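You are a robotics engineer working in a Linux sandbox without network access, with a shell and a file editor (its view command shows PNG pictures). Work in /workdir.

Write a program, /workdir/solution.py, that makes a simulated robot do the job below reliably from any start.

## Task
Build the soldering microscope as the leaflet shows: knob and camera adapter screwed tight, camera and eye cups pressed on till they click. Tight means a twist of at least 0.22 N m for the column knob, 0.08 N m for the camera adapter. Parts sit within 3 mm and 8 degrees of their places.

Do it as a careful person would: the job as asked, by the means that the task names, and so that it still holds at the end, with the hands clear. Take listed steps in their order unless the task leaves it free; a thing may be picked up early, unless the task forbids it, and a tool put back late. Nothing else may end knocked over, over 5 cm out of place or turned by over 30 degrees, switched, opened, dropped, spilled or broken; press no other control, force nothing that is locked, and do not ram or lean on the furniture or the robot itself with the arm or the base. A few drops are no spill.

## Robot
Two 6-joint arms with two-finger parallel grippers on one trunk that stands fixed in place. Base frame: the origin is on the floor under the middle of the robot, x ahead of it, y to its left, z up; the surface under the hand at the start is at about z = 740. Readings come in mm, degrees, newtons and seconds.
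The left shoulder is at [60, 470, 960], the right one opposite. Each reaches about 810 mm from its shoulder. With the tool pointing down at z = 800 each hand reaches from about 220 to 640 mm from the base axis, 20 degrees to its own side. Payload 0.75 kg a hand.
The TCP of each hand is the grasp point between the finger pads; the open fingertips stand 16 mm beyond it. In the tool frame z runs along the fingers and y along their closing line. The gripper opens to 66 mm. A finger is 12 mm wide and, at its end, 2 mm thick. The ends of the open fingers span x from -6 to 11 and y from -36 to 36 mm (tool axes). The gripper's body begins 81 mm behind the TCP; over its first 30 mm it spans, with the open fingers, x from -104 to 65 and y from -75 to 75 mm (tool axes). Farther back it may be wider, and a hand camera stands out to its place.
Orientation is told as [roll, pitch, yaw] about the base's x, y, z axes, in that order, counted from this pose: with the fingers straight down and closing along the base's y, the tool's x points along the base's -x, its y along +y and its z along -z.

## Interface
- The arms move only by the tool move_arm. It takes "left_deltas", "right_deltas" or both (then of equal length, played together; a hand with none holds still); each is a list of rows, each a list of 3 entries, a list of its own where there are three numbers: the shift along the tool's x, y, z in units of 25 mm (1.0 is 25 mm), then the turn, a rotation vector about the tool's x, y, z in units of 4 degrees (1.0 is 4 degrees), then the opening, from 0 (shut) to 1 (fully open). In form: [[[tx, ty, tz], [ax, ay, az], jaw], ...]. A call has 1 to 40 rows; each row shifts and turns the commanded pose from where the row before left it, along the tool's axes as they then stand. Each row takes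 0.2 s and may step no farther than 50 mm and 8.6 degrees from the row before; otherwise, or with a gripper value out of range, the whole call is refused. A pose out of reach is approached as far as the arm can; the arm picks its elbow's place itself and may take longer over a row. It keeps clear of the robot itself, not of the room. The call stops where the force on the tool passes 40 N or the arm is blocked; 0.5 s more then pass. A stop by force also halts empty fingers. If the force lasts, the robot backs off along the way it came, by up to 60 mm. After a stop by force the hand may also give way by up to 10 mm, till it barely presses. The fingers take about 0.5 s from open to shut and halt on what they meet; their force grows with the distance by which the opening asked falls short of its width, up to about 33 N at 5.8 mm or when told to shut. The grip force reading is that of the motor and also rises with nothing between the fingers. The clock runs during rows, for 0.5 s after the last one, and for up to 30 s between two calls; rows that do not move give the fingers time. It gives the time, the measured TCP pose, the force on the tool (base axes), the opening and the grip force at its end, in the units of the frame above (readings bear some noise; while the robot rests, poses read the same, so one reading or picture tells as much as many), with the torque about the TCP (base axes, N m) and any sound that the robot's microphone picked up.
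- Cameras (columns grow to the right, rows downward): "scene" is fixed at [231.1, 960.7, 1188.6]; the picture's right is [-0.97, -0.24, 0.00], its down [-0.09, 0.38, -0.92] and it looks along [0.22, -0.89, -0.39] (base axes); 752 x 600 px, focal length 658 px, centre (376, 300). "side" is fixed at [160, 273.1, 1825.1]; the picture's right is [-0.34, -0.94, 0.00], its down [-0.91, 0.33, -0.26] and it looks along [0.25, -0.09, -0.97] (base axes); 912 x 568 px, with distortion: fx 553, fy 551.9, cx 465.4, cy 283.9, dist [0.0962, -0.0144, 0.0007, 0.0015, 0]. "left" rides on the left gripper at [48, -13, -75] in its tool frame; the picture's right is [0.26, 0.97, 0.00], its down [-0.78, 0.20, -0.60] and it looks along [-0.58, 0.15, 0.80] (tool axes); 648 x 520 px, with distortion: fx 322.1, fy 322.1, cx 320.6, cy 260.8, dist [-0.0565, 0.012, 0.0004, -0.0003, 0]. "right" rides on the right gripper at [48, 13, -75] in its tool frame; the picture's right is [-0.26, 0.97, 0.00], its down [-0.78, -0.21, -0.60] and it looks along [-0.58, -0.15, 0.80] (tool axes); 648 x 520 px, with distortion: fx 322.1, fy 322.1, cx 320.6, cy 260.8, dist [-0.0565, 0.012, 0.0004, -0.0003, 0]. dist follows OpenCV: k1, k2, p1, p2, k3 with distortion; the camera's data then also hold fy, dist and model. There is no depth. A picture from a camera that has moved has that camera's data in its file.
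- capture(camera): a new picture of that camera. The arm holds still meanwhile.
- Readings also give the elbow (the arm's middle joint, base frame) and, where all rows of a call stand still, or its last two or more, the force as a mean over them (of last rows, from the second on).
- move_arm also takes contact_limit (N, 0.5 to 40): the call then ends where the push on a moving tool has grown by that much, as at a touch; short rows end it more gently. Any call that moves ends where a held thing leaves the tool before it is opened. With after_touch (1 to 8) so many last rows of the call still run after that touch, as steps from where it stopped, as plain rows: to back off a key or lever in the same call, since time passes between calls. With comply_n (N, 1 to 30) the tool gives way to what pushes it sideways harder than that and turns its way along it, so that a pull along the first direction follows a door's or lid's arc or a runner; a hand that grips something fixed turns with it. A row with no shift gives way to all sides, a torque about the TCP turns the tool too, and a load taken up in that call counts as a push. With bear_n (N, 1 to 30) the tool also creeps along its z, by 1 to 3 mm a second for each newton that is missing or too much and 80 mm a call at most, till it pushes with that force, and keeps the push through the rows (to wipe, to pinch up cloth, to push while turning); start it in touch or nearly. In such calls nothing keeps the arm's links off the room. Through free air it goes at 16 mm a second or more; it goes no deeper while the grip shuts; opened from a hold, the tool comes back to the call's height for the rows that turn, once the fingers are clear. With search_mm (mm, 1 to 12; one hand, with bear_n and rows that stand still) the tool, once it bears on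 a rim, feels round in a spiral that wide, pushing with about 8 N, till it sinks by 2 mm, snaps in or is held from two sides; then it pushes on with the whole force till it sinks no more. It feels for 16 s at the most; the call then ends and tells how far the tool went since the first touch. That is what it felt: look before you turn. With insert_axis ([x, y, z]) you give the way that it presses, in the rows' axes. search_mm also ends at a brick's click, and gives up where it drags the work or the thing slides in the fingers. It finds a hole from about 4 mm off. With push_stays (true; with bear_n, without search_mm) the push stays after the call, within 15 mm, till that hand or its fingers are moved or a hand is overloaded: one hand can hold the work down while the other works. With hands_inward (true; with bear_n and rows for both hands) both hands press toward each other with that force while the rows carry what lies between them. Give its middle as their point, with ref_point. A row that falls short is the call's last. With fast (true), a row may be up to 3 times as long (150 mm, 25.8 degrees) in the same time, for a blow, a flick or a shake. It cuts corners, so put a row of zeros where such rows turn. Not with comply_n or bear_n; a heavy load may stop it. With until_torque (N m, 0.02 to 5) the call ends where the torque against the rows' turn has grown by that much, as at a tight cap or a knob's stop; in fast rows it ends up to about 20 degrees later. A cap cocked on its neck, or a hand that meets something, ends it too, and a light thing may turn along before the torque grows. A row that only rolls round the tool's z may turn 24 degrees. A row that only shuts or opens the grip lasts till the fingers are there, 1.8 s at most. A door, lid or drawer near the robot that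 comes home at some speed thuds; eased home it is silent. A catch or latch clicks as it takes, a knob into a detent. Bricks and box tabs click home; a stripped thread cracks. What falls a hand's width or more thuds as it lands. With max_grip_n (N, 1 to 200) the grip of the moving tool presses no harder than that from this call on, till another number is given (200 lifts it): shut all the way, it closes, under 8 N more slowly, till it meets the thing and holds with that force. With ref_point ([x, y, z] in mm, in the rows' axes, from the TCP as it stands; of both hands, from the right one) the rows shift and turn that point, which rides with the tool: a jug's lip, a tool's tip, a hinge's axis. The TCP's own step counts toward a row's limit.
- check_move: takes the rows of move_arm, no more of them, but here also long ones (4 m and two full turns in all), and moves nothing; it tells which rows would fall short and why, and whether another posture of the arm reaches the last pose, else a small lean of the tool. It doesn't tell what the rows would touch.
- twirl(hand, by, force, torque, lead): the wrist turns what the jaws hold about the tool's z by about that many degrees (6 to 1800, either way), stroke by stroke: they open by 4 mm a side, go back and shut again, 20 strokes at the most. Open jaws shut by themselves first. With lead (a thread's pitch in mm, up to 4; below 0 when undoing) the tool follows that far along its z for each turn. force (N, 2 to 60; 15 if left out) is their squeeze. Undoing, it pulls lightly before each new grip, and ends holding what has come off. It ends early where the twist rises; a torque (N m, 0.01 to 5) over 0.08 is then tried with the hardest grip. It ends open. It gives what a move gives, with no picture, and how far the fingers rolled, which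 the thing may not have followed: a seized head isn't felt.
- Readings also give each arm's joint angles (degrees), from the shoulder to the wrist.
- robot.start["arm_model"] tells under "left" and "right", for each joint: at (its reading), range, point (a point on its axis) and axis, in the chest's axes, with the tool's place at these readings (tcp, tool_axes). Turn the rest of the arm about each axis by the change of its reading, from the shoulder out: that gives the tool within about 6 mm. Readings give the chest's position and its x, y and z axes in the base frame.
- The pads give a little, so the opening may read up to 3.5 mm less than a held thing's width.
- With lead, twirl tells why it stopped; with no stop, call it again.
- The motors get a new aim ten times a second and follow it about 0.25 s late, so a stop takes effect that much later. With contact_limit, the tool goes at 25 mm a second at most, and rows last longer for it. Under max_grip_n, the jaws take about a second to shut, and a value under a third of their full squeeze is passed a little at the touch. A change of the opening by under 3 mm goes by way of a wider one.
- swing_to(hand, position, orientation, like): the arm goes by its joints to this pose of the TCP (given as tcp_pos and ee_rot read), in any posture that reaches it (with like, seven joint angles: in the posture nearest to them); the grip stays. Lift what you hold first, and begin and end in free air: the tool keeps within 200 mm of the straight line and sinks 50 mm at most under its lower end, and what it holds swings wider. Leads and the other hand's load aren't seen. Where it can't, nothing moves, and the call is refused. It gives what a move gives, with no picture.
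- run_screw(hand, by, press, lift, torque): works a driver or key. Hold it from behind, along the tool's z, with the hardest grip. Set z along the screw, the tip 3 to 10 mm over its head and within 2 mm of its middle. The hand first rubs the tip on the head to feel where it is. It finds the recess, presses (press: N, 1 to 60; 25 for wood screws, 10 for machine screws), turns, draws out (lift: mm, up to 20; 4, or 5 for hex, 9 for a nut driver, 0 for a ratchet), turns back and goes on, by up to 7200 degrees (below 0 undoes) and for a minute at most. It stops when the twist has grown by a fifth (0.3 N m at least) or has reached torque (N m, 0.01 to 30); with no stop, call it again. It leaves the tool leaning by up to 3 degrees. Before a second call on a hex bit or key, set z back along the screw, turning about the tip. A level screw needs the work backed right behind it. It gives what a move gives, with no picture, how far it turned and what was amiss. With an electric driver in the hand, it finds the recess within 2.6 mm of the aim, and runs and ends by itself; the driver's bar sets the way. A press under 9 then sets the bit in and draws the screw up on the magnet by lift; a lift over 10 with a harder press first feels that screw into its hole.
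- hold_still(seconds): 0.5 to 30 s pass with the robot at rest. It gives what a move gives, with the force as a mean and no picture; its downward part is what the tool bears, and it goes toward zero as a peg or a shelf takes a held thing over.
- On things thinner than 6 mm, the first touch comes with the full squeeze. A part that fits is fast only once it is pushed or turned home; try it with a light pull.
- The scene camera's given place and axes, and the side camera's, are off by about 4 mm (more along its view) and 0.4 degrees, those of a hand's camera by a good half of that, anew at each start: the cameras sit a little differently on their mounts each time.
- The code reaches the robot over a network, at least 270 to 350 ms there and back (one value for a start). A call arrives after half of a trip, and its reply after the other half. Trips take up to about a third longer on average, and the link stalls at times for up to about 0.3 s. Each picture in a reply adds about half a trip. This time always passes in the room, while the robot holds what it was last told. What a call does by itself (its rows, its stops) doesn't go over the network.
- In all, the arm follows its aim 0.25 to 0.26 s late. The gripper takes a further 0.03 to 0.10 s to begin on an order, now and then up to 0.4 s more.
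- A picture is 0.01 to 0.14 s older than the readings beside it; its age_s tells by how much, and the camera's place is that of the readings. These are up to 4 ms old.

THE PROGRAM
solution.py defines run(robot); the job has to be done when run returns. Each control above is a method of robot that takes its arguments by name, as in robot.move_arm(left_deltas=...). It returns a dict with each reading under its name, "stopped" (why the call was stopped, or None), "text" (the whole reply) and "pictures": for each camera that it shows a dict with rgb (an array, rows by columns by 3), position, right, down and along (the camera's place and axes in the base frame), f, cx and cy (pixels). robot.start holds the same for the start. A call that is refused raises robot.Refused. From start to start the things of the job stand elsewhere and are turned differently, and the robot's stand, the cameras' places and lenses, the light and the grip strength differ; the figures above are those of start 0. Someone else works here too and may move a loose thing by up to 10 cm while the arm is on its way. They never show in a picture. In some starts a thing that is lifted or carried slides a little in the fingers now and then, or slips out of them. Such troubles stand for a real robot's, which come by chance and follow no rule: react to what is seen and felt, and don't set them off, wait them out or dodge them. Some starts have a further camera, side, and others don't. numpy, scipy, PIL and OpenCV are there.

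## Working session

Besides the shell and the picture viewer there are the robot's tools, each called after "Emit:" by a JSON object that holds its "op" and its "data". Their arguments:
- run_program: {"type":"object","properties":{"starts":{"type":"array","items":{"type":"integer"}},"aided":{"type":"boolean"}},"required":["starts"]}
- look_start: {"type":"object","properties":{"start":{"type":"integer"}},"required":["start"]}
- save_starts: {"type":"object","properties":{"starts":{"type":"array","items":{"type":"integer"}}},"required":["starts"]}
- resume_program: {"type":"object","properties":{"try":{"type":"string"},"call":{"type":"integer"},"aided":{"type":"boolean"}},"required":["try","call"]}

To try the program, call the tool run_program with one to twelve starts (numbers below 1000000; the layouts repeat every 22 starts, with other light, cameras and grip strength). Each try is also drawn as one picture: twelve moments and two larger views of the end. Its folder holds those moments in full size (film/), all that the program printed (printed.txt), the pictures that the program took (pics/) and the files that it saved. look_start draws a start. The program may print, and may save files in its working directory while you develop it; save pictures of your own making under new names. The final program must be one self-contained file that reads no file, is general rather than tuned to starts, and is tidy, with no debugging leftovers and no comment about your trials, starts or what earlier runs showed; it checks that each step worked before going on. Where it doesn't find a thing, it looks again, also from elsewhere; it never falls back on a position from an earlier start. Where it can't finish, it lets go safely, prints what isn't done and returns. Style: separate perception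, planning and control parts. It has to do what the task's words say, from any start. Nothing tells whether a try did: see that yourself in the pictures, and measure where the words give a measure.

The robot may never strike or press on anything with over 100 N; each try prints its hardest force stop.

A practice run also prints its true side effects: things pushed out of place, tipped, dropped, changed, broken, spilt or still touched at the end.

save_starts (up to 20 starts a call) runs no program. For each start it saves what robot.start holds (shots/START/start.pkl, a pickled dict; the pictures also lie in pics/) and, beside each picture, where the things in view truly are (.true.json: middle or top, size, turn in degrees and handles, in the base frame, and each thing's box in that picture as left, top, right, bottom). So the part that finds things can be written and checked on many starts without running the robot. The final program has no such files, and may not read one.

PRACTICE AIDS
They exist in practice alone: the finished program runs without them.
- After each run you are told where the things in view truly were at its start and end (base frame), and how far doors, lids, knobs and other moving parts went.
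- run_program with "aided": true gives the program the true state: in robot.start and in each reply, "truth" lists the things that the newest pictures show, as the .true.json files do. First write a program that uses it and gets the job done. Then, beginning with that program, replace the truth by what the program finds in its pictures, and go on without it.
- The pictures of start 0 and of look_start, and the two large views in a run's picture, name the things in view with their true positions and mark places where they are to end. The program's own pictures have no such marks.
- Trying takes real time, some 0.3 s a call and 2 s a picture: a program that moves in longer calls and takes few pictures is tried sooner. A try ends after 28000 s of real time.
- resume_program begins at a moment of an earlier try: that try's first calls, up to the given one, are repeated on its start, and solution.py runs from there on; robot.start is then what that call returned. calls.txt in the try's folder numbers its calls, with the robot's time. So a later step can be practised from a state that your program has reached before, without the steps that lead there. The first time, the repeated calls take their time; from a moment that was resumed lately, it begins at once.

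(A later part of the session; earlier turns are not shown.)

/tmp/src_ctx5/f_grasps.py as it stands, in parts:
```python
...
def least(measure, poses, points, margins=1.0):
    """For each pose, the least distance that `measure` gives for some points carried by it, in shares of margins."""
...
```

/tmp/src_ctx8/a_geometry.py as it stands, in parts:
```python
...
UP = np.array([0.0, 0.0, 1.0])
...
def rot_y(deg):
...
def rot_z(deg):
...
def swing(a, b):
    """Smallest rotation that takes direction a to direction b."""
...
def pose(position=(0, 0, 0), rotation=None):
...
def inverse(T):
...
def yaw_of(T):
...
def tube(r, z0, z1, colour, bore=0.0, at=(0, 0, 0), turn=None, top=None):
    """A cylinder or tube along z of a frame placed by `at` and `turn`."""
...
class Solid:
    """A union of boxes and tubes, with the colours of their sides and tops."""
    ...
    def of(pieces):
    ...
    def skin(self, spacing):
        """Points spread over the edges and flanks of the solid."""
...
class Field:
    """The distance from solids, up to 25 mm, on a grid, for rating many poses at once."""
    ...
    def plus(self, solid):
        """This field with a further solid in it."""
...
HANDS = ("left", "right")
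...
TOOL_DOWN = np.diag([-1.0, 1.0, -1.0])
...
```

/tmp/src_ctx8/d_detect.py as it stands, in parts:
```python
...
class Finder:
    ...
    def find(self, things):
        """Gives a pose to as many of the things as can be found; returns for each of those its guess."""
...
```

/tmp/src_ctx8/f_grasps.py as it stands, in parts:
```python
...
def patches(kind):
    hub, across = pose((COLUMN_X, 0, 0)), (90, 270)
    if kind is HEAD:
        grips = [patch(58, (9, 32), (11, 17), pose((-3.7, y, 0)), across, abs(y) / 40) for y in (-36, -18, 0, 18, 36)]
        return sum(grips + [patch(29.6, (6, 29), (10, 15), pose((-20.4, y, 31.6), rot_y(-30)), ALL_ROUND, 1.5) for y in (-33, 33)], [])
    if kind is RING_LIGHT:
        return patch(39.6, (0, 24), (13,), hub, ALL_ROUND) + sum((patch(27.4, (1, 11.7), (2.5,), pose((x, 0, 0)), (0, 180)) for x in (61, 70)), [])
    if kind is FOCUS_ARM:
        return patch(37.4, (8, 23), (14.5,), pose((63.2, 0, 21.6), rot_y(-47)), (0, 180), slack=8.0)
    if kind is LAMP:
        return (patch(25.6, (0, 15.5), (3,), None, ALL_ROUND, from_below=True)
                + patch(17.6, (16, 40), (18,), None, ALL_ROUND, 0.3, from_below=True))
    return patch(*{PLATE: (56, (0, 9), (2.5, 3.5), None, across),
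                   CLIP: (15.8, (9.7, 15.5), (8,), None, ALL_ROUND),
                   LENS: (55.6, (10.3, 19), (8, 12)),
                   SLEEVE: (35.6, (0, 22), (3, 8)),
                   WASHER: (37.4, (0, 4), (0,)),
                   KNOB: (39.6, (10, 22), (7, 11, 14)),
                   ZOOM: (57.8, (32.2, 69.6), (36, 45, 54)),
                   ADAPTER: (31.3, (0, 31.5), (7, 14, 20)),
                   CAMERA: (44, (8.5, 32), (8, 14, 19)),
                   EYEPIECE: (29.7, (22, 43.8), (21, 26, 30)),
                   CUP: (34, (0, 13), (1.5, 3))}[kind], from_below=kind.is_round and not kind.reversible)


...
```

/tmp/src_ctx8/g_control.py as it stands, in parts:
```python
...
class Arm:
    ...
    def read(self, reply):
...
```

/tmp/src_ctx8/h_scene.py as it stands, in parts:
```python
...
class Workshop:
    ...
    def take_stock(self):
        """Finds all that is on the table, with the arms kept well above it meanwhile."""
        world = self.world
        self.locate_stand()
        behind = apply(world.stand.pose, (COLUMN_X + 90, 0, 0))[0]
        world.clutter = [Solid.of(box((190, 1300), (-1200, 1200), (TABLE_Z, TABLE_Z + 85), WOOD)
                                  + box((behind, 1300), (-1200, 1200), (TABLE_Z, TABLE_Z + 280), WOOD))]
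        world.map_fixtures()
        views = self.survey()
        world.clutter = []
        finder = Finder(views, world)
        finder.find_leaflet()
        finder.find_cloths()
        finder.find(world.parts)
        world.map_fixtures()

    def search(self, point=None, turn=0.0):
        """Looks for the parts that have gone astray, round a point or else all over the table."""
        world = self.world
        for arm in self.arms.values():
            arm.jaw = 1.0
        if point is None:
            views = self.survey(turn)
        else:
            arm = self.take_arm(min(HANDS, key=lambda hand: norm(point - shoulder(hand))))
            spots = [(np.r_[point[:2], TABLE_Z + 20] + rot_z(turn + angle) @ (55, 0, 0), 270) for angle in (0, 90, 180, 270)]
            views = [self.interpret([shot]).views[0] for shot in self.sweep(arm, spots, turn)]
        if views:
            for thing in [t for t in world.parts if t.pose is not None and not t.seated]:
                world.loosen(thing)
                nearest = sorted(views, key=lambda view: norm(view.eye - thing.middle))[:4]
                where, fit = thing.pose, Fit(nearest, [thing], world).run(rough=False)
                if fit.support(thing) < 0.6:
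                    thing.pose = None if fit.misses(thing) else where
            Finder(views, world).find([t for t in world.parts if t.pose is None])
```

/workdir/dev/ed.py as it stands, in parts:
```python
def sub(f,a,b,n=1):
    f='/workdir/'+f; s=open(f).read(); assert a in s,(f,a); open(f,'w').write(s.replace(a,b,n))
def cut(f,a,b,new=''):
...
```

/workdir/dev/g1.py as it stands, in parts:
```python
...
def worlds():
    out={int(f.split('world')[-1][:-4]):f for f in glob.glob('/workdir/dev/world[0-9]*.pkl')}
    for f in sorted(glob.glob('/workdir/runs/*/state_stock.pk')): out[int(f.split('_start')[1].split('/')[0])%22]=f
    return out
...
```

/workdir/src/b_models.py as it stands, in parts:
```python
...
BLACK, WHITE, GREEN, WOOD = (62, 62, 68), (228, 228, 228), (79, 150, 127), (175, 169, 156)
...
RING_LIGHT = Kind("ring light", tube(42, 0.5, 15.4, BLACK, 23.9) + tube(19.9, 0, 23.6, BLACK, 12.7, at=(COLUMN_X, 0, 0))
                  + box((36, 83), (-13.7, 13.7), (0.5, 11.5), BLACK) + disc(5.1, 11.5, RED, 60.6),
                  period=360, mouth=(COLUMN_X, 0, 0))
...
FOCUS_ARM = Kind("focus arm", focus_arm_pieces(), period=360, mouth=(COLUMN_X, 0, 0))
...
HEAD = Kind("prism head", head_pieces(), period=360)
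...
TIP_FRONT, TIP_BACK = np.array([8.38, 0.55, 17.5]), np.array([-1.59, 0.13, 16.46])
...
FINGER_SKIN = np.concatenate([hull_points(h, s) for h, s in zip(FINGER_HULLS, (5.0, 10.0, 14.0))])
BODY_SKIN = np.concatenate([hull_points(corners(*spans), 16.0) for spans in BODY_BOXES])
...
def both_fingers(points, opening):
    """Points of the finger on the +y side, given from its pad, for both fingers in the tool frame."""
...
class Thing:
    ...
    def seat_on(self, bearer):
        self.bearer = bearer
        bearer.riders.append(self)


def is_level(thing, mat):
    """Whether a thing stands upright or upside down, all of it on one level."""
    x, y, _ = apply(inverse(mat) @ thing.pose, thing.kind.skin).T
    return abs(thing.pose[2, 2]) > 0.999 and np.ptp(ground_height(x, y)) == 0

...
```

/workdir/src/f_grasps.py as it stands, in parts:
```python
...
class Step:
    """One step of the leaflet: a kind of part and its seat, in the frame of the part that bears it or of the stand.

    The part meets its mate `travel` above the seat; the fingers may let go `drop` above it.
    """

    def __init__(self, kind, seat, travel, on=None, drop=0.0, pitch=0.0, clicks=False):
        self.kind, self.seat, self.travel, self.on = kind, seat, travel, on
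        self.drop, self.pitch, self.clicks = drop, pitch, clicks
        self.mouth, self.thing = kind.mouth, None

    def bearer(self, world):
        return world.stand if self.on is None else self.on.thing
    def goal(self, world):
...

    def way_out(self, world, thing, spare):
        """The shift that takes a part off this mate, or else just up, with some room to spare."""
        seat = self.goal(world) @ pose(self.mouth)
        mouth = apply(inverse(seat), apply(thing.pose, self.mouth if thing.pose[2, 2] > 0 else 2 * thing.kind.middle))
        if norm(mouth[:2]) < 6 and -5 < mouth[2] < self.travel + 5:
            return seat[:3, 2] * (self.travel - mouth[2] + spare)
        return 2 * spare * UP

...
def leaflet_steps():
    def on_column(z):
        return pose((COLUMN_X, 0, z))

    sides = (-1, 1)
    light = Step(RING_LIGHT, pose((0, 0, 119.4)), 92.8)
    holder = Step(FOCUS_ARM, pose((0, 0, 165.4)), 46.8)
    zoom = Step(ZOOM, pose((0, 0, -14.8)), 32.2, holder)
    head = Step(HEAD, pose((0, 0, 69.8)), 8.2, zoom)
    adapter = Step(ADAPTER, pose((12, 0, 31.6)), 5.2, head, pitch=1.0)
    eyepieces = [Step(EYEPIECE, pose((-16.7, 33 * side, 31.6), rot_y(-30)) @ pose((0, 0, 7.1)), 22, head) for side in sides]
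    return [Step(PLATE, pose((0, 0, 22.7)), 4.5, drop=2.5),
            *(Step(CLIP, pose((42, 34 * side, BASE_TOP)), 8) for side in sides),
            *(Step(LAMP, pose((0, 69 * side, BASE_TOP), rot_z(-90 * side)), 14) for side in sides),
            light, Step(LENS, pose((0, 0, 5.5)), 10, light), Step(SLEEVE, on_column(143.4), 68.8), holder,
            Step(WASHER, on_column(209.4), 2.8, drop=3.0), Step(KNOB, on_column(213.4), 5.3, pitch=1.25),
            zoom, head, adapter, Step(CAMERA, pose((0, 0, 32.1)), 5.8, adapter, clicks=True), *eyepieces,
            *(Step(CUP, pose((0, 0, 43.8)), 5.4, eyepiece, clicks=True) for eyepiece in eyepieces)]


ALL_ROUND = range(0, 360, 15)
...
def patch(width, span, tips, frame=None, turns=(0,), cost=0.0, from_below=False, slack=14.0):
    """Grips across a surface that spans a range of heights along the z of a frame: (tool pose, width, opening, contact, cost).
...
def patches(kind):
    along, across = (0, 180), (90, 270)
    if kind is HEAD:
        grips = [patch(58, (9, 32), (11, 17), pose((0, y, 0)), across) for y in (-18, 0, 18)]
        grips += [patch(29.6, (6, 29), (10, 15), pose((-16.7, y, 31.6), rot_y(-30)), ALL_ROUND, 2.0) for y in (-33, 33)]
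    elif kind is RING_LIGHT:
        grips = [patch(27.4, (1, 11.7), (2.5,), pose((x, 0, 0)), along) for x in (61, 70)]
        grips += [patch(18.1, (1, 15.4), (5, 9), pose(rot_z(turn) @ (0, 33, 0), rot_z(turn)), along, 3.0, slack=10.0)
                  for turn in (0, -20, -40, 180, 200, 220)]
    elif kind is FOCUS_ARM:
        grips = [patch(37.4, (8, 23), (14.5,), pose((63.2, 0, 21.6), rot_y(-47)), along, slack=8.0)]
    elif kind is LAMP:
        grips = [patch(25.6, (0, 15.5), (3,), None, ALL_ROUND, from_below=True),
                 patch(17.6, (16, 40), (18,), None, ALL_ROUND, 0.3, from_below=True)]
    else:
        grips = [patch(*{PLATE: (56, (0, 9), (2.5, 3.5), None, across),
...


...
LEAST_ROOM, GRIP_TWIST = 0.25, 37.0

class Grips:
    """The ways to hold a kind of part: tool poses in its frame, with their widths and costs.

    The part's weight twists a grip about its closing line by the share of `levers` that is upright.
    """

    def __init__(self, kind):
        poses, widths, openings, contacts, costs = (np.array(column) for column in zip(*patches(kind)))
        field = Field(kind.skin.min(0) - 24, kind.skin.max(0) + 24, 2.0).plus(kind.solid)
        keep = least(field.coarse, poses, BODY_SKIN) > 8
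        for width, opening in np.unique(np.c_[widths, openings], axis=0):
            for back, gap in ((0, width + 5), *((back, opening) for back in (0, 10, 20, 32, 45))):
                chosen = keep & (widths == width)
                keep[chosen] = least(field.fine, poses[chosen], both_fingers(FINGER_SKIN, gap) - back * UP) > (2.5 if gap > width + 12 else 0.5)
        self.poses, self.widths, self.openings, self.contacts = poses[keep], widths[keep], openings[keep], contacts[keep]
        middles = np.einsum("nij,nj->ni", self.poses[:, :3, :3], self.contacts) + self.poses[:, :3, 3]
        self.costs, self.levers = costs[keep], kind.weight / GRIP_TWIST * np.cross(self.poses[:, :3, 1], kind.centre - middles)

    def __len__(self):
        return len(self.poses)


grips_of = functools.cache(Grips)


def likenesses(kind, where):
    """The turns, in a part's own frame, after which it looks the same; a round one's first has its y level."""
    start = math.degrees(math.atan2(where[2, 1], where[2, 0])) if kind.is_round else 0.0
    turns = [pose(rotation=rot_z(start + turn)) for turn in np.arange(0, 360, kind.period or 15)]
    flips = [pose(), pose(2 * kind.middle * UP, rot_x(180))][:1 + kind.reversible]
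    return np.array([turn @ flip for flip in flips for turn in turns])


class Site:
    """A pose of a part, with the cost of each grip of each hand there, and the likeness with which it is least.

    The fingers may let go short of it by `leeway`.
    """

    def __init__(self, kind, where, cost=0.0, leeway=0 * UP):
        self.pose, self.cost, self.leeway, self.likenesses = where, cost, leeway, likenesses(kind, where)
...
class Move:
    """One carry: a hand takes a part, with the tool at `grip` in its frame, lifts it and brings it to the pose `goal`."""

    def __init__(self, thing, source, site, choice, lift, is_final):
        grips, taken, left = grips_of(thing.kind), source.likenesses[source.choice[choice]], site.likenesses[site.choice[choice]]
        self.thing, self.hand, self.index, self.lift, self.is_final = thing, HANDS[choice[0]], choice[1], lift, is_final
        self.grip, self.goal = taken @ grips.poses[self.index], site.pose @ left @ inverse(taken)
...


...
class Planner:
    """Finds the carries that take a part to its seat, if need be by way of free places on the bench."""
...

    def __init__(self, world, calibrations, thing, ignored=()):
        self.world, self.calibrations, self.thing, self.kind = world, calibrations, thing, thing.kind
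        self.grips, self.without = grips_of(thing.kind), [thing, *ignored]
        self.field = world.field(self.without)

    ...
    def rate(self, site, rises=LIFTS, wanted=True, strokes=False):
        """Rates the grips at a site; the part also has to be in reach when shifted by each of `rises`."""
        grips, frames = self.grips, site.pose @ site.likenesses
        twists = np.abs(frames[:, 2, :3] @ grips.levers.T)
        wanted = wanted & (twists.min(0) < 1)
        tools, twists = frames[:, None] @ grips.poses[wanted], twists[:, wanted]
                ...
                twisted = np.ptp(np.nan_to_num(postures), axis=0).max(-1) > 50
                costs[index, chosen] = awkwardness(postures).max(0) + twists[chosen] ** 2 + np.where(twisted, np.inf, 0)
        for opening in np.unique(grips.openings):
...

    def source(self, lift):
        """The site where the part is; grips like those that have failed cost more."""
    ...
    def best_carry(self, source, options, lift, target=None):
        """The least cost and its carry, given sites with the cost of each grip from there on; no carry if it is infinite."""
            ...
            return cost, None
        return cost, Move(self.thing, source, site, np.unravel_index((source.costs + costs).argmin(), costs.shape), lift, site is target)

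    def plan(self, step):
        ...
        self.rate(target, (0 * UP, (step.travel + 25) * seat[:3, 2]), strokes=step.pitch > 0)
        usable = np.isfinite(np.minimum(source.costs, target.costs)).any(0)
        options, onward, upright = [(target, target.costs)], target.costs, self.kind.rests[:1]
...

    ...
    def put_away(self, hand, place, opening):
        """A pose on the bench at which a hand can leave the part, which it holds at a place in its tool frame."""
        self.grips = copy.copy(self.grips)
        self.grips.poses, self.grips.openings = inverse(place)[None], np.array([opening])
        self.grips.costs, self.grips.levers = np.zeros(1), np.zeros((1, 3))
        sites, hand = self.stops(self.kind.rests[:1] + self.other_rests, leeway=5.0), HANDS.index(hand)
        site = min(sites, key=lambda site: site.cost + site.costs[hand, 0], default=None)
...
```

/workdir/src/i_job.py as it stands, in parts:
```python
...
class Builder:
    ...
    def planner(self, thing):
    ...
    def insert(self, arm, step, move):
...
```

```bash
cd /workdir && cp -r src /tmp/src_ctx9a && cat > /tmp/e1.py <<'E'
import sys; sys.path.insert(0,'/workdir/dev')
from ed import *
f='src/f_grasps.py'
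sub(f,'''    def __init__(self, kind, seat, travel, on=None, drop=0.0, pitch=0.0, clicks=False):
        self.kind, self.seat, self.travel, self.on = kind, seat, travel, on
        self.drop, self.pitch, self.clicks = drop, pitch, clicks
        self.mouth, self.thing = kind.mouth, None
''','''    def __init__(self, kind, seat, travel, on=None, drop=0.0, pitch=0.0, twist=0.0, clicks=False):
        self.kind, self.seat, self.travel, self.on = kind, seat, travel, on
        self.drop, self.pitch, self.twist, self.clicks = drop, pitch, twist, clicks
        self.mouth, self.thing, self.is_done = kind.mouth, None, False
''')
sub(f,'''    The part meets its mate `travel` above the seat; the fingers may let go `drop` above it.
''','''    The part meets its mate `travel` above the seat; the fingers may let go `drop` above it. A part with a thread
    of some `pitch` is tight at some `twist` (N m).
''')
sub(f,'''    def way_out(self''','''    def swing(self, world):
        """The turn about its mouth that would set the seated part straight."""
        return yaw_of(inverse(self.thing.pose) @ self.goal(world))

    def way_out(self''')
sub(f,'head, pitch=1.0)','head, pitch=1.0, twist=0.08)')
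sub(f,'5.3, pitch=1.25)','5.3, pitch=1.25, twist=0.22)')
sub(f,'for y in (-18, 0, 18)]','for y in (-36, -18, 0, 18, 36)]')
sub(f,'''        grips += [patch(18.1,''','''        grips += [patch(39.6, (0, 24), (13,), pose(kind.mouth), ALL_ROUND, 0.5)]
        grips += [patch(18.1,''')
cut(f,'class Grips:','def likenesses','''class Grips:
    """Tool poses in a part's frame, each with the fingers' opening, the width and the place on the pads that they meet, and a cost.

    The part's weight twists a grip about its closing line by the share of `levers` that is upright.
    """

    def __init__(self, poses, openings, widths=0.0, contacts=0.0, costs=0.0, levers=0.0):
        self.poses = poses
        self.openings, self.widths, self.costs = (np.broadcast_to(values, len(poses)) for values in (openings, widths, costs))
        self.contacts, self.levers = (np.broadcast_to(values, (len(poses), 3)) for values in (contacts, levers))

    def __len__(self):
        return len(self.poses)

    def levers_of(self, point):
        """For each grip, what gives the torque about its closing line of a force at a point of the part."""
        middles = np.einsum("nij,nj->ni", self.poses[:, :3, :3], self.contacts) + self.poses[:, :3, 3]
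        return np.cross(self.poses[:, :3, 1], point - middles)


@functools.cache
def grips_of(kind):
    """The ways to hold a kind of part in which the hand gets round it."""
    poses, widths, openings, contacts, costs = (np.array(column) for column in zip(*patches(kind)))
    field = Field(kind.skin.min(0) - 24, kind.skin.max(0) + 24, 2.0).plus(kind.solid)
    keep = least(field.coarse, poses, BODY_SKIN) > 8
    for width, opening in np.unique(np.c_[widths, openings], axis=0):
        for back, gap in ((0, width + 5), *((back, opening) for back in (0, 10, 20, 32, 45))):
            chosen = keep & (widths == width)
            keep[chosen] = least(field.fine, poses[chosen], both_fingers(FINGER_SKIN, gap) - back * UP) > (2.5 if gap > width + 12 else 0.5)
    grips = Grips(poses[keep], openings[keep], widths[keep], contacts[keep], costs[keep])
    grips.levers = kind.weight / GRIP_TWIST * grips.levers_of(kind.centre)
    return grips


# Places on the parts that can swing on their seats, and the ways to push there to turn them anticlockwise.
POKES = {RING_LIGHT: [((0, 42, 8), (0, -1, 0))], FOCUS_ARM: [((0, 36.9, 9), (0, -1, 0))],
         HEAD: [((29, 36, 20), (-1, 0, 0)), ((-29, -36, 15), (1, 0, 0))]}


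def pokes_at(point, way):
    """Poses of shut fingers whose foremost corner, along a way, is at a point."""
    axes = np.array([rot_z(turn) @ rot_y(-lean) @ TOOL_DOWN @ rot_z(roll)
                     for turn, lean, roll in itertools.product(range(0, 360, 20), range(20, 91, 10), range(0, 360, 45))])
    ends = both_fingers(np.array([TIP_FRONT, TIP_BACK]) + (0, 1.4, 0), 0) @ axes.transpose(0, 2, 1)
    poses = np.array([pose(point - end[(end @ way).argmax()], turn) for end, turn in zip(ends, axes)])
    return Grips(poses, 0.0, costs=3 * (1 - axes[:, :, 2] @ way))


''')
sub(f,'''    def __init__(self, thing, source, site, choice, lift, is_final):
        grips, taken, left = grips_of(thing.kind), source.likenesses[source.choice[choice]], site.likenesses[site.choice[choice]]
''','''    def __init__(self, thing, grips, source, site, choice, lift, is_final):
        taken, left = source.likenesses[source.choice[choice]], site.likenesses[site.choice[choice]]
''')
sub(f,'''    def __init__(self, world, calibrations, thing, ignored=()):''','''    def __init__(self, world, calibrations, thing, ignored=(), further=()):''')
sub(f,'''world.field(self.without)''','''world.field(self.without, further)''')
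sub(f,'''        twists = np.abs(frames[:, 2, :3] @ grips.levers.T)
''','''        twists = np.abs(frames[:, 2, :3] @ grips.levers.T) * (not self.thing.seated)
''')
sub(f,'+ twists[chosen] ** 2 +','+ 2 * twists[chosen] ** 2 +')
sub(f,'''        return cost, Move(self.thing, source, site, np.unravel_index((source.costs + costs).argmin(), costs.shape), lift, site is target)
''','''        choice = np.unravel_index((source.costs + costs).argmin(), source.costs.shape)
        return cost, Move(self.thing, self.grips, source, site, choice, lift, site is target)
''')
sub(f,'''        usable = np.isfinite''','''        target.costs += (self.grips.levers_of(step.mouth)[:, 2] / 35) ** 2
        usable = np.isfinite''')
sub(f,'''        self.grips = copy.copy(self.grips)
        self.grips.poses, self.grips.openings = inverse(place)[None], np.array([opening])
        self.grips.costs, self.grips.levers = np.zeros(1), np.zeros((1, 3))
''','''        self.grips = Grips(inverse(place)[None], opening)
''')
s=open('/workdir/'+f).read()
s+='''
    def in_place(self, hands, strokes=False):
        """The best grip, by one of some hands, of the part where it is seated; None if there is none."""
        site = self.rate(Site(self.kind, self.thing.pose), (0 * UP,), strokes=strokes)
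        return self.best_carry(site, [(site, [[0 if hand in hands else np.inf] for hand in HANDS])], 0 * UP)[1]

    def poke(self, turn):
        """The best pose of shut fingers to turn the seated part one way, with the way back as its lift; None if there is none."""
        self.field, options = self.field.plus(self.thing.solid), []
        for point, way in np.array(POKES[self.kind]) * [1, np.sign(turn), 1]:
            self.grips, away = pokes_at(point, way), -self.thing.pose[:3, :3] @ way
            site = self.rate(Site(self.kind, self.thing.pose, leeway=4 * away), (0 * UP, 35 * away))
            options.append(self.best_carry(site, [(site, 0.0)], away))
        return min(options, key=lambda option: option[0])[1]
'''
open('/workdir/'+f,'w').write(s)

f='src/b_models.py'
sub(f,'''        bearer.riders.append(self)
''','''        bearer.riders.append(self)

    def unseat(self):
        if self.seated:
            self.bearer.riders.remove(self)
            self.bearer = None
''')
f='src/h_scene.py'
sub(f,'''        finder.find(world.parts)
''','''        for thing, guess in finder.find(world.parts).items():
            if guess.lift:
                world.clutter.append(Solid.of(tube(16, -guess.lift, -0.5, WOOD, at=thing.pose[:3, 3])))
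''')
sub(f,'''    def search(self''','''    def planner(self, thing, further=()):
        return Planner(self.world, {hand: arm.calibration for hand, arm in self.arms.items()}, thing, further=further)

    def search(self''')
E
python /tmp/e1.py; cat dev/load.py; sed -n 104,130p src/a_geometry.py
```

```text
import glob,os,sys,json,pickle,time
_ns=globals()
def load(*names):
    fs=['/workdir/src/head.py']+[f for f in sorted(glob.glob('/workdir/src/?_*.py')) if not names or any(os.path.basename(f).startswith(n) for n in names)]
    for p in fs: exec(compile(open(p).read(),p,'exec'),_ns)
def yaw_of(T):
    return math.degrees(math.atan2(T[1, 0] - T[0, 1], T[0, 0] + T[1, 1]))


def tube(r, z0, z1, colour, bore=0.0, at=(0, 0, 0), turn=None, top=None):
    """A cylinder or tube along z of a frame placed by `at` and `turn`."""
    frame = pose(at, turn) @ pose((0, 0, (z0 + z1) / 2))
    return [(False, frame, (r, bore, (z1 - z0) / 2), colour, top or colour)]


def box(x, y, z, colour, at=(0, 0, 0), turn=None, top=None):
    """A box that spans the ranges x, y and z of a frame placed by `at` and `turn`."""
    spans = np.array([x, y, z], float)
    frame = pose(at, turn) @ pose(spans.mean(1))
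    return [(True, frame, np.abs(spans[:, 1] - spans[:, 0]) / 2, colour, top or colour)]


def slab(x, y, z, r, colour, top=None):
    """A box whose upright edges are rounded."""
    pieces = box((x[0] + r, x[1] - r), y, z, colour, top=top)
    pieces += box(x, (y[0] + r, y[1] - r), z, colour, top=top)
    for cx in (x[0] + r, x[1] - r):
        for cy in (y[0] + r, y[1] - r):
            pieces += tube(r, z[0], z[1], colour, at=(cx, cy, 0), top=top)
    return pieces
```

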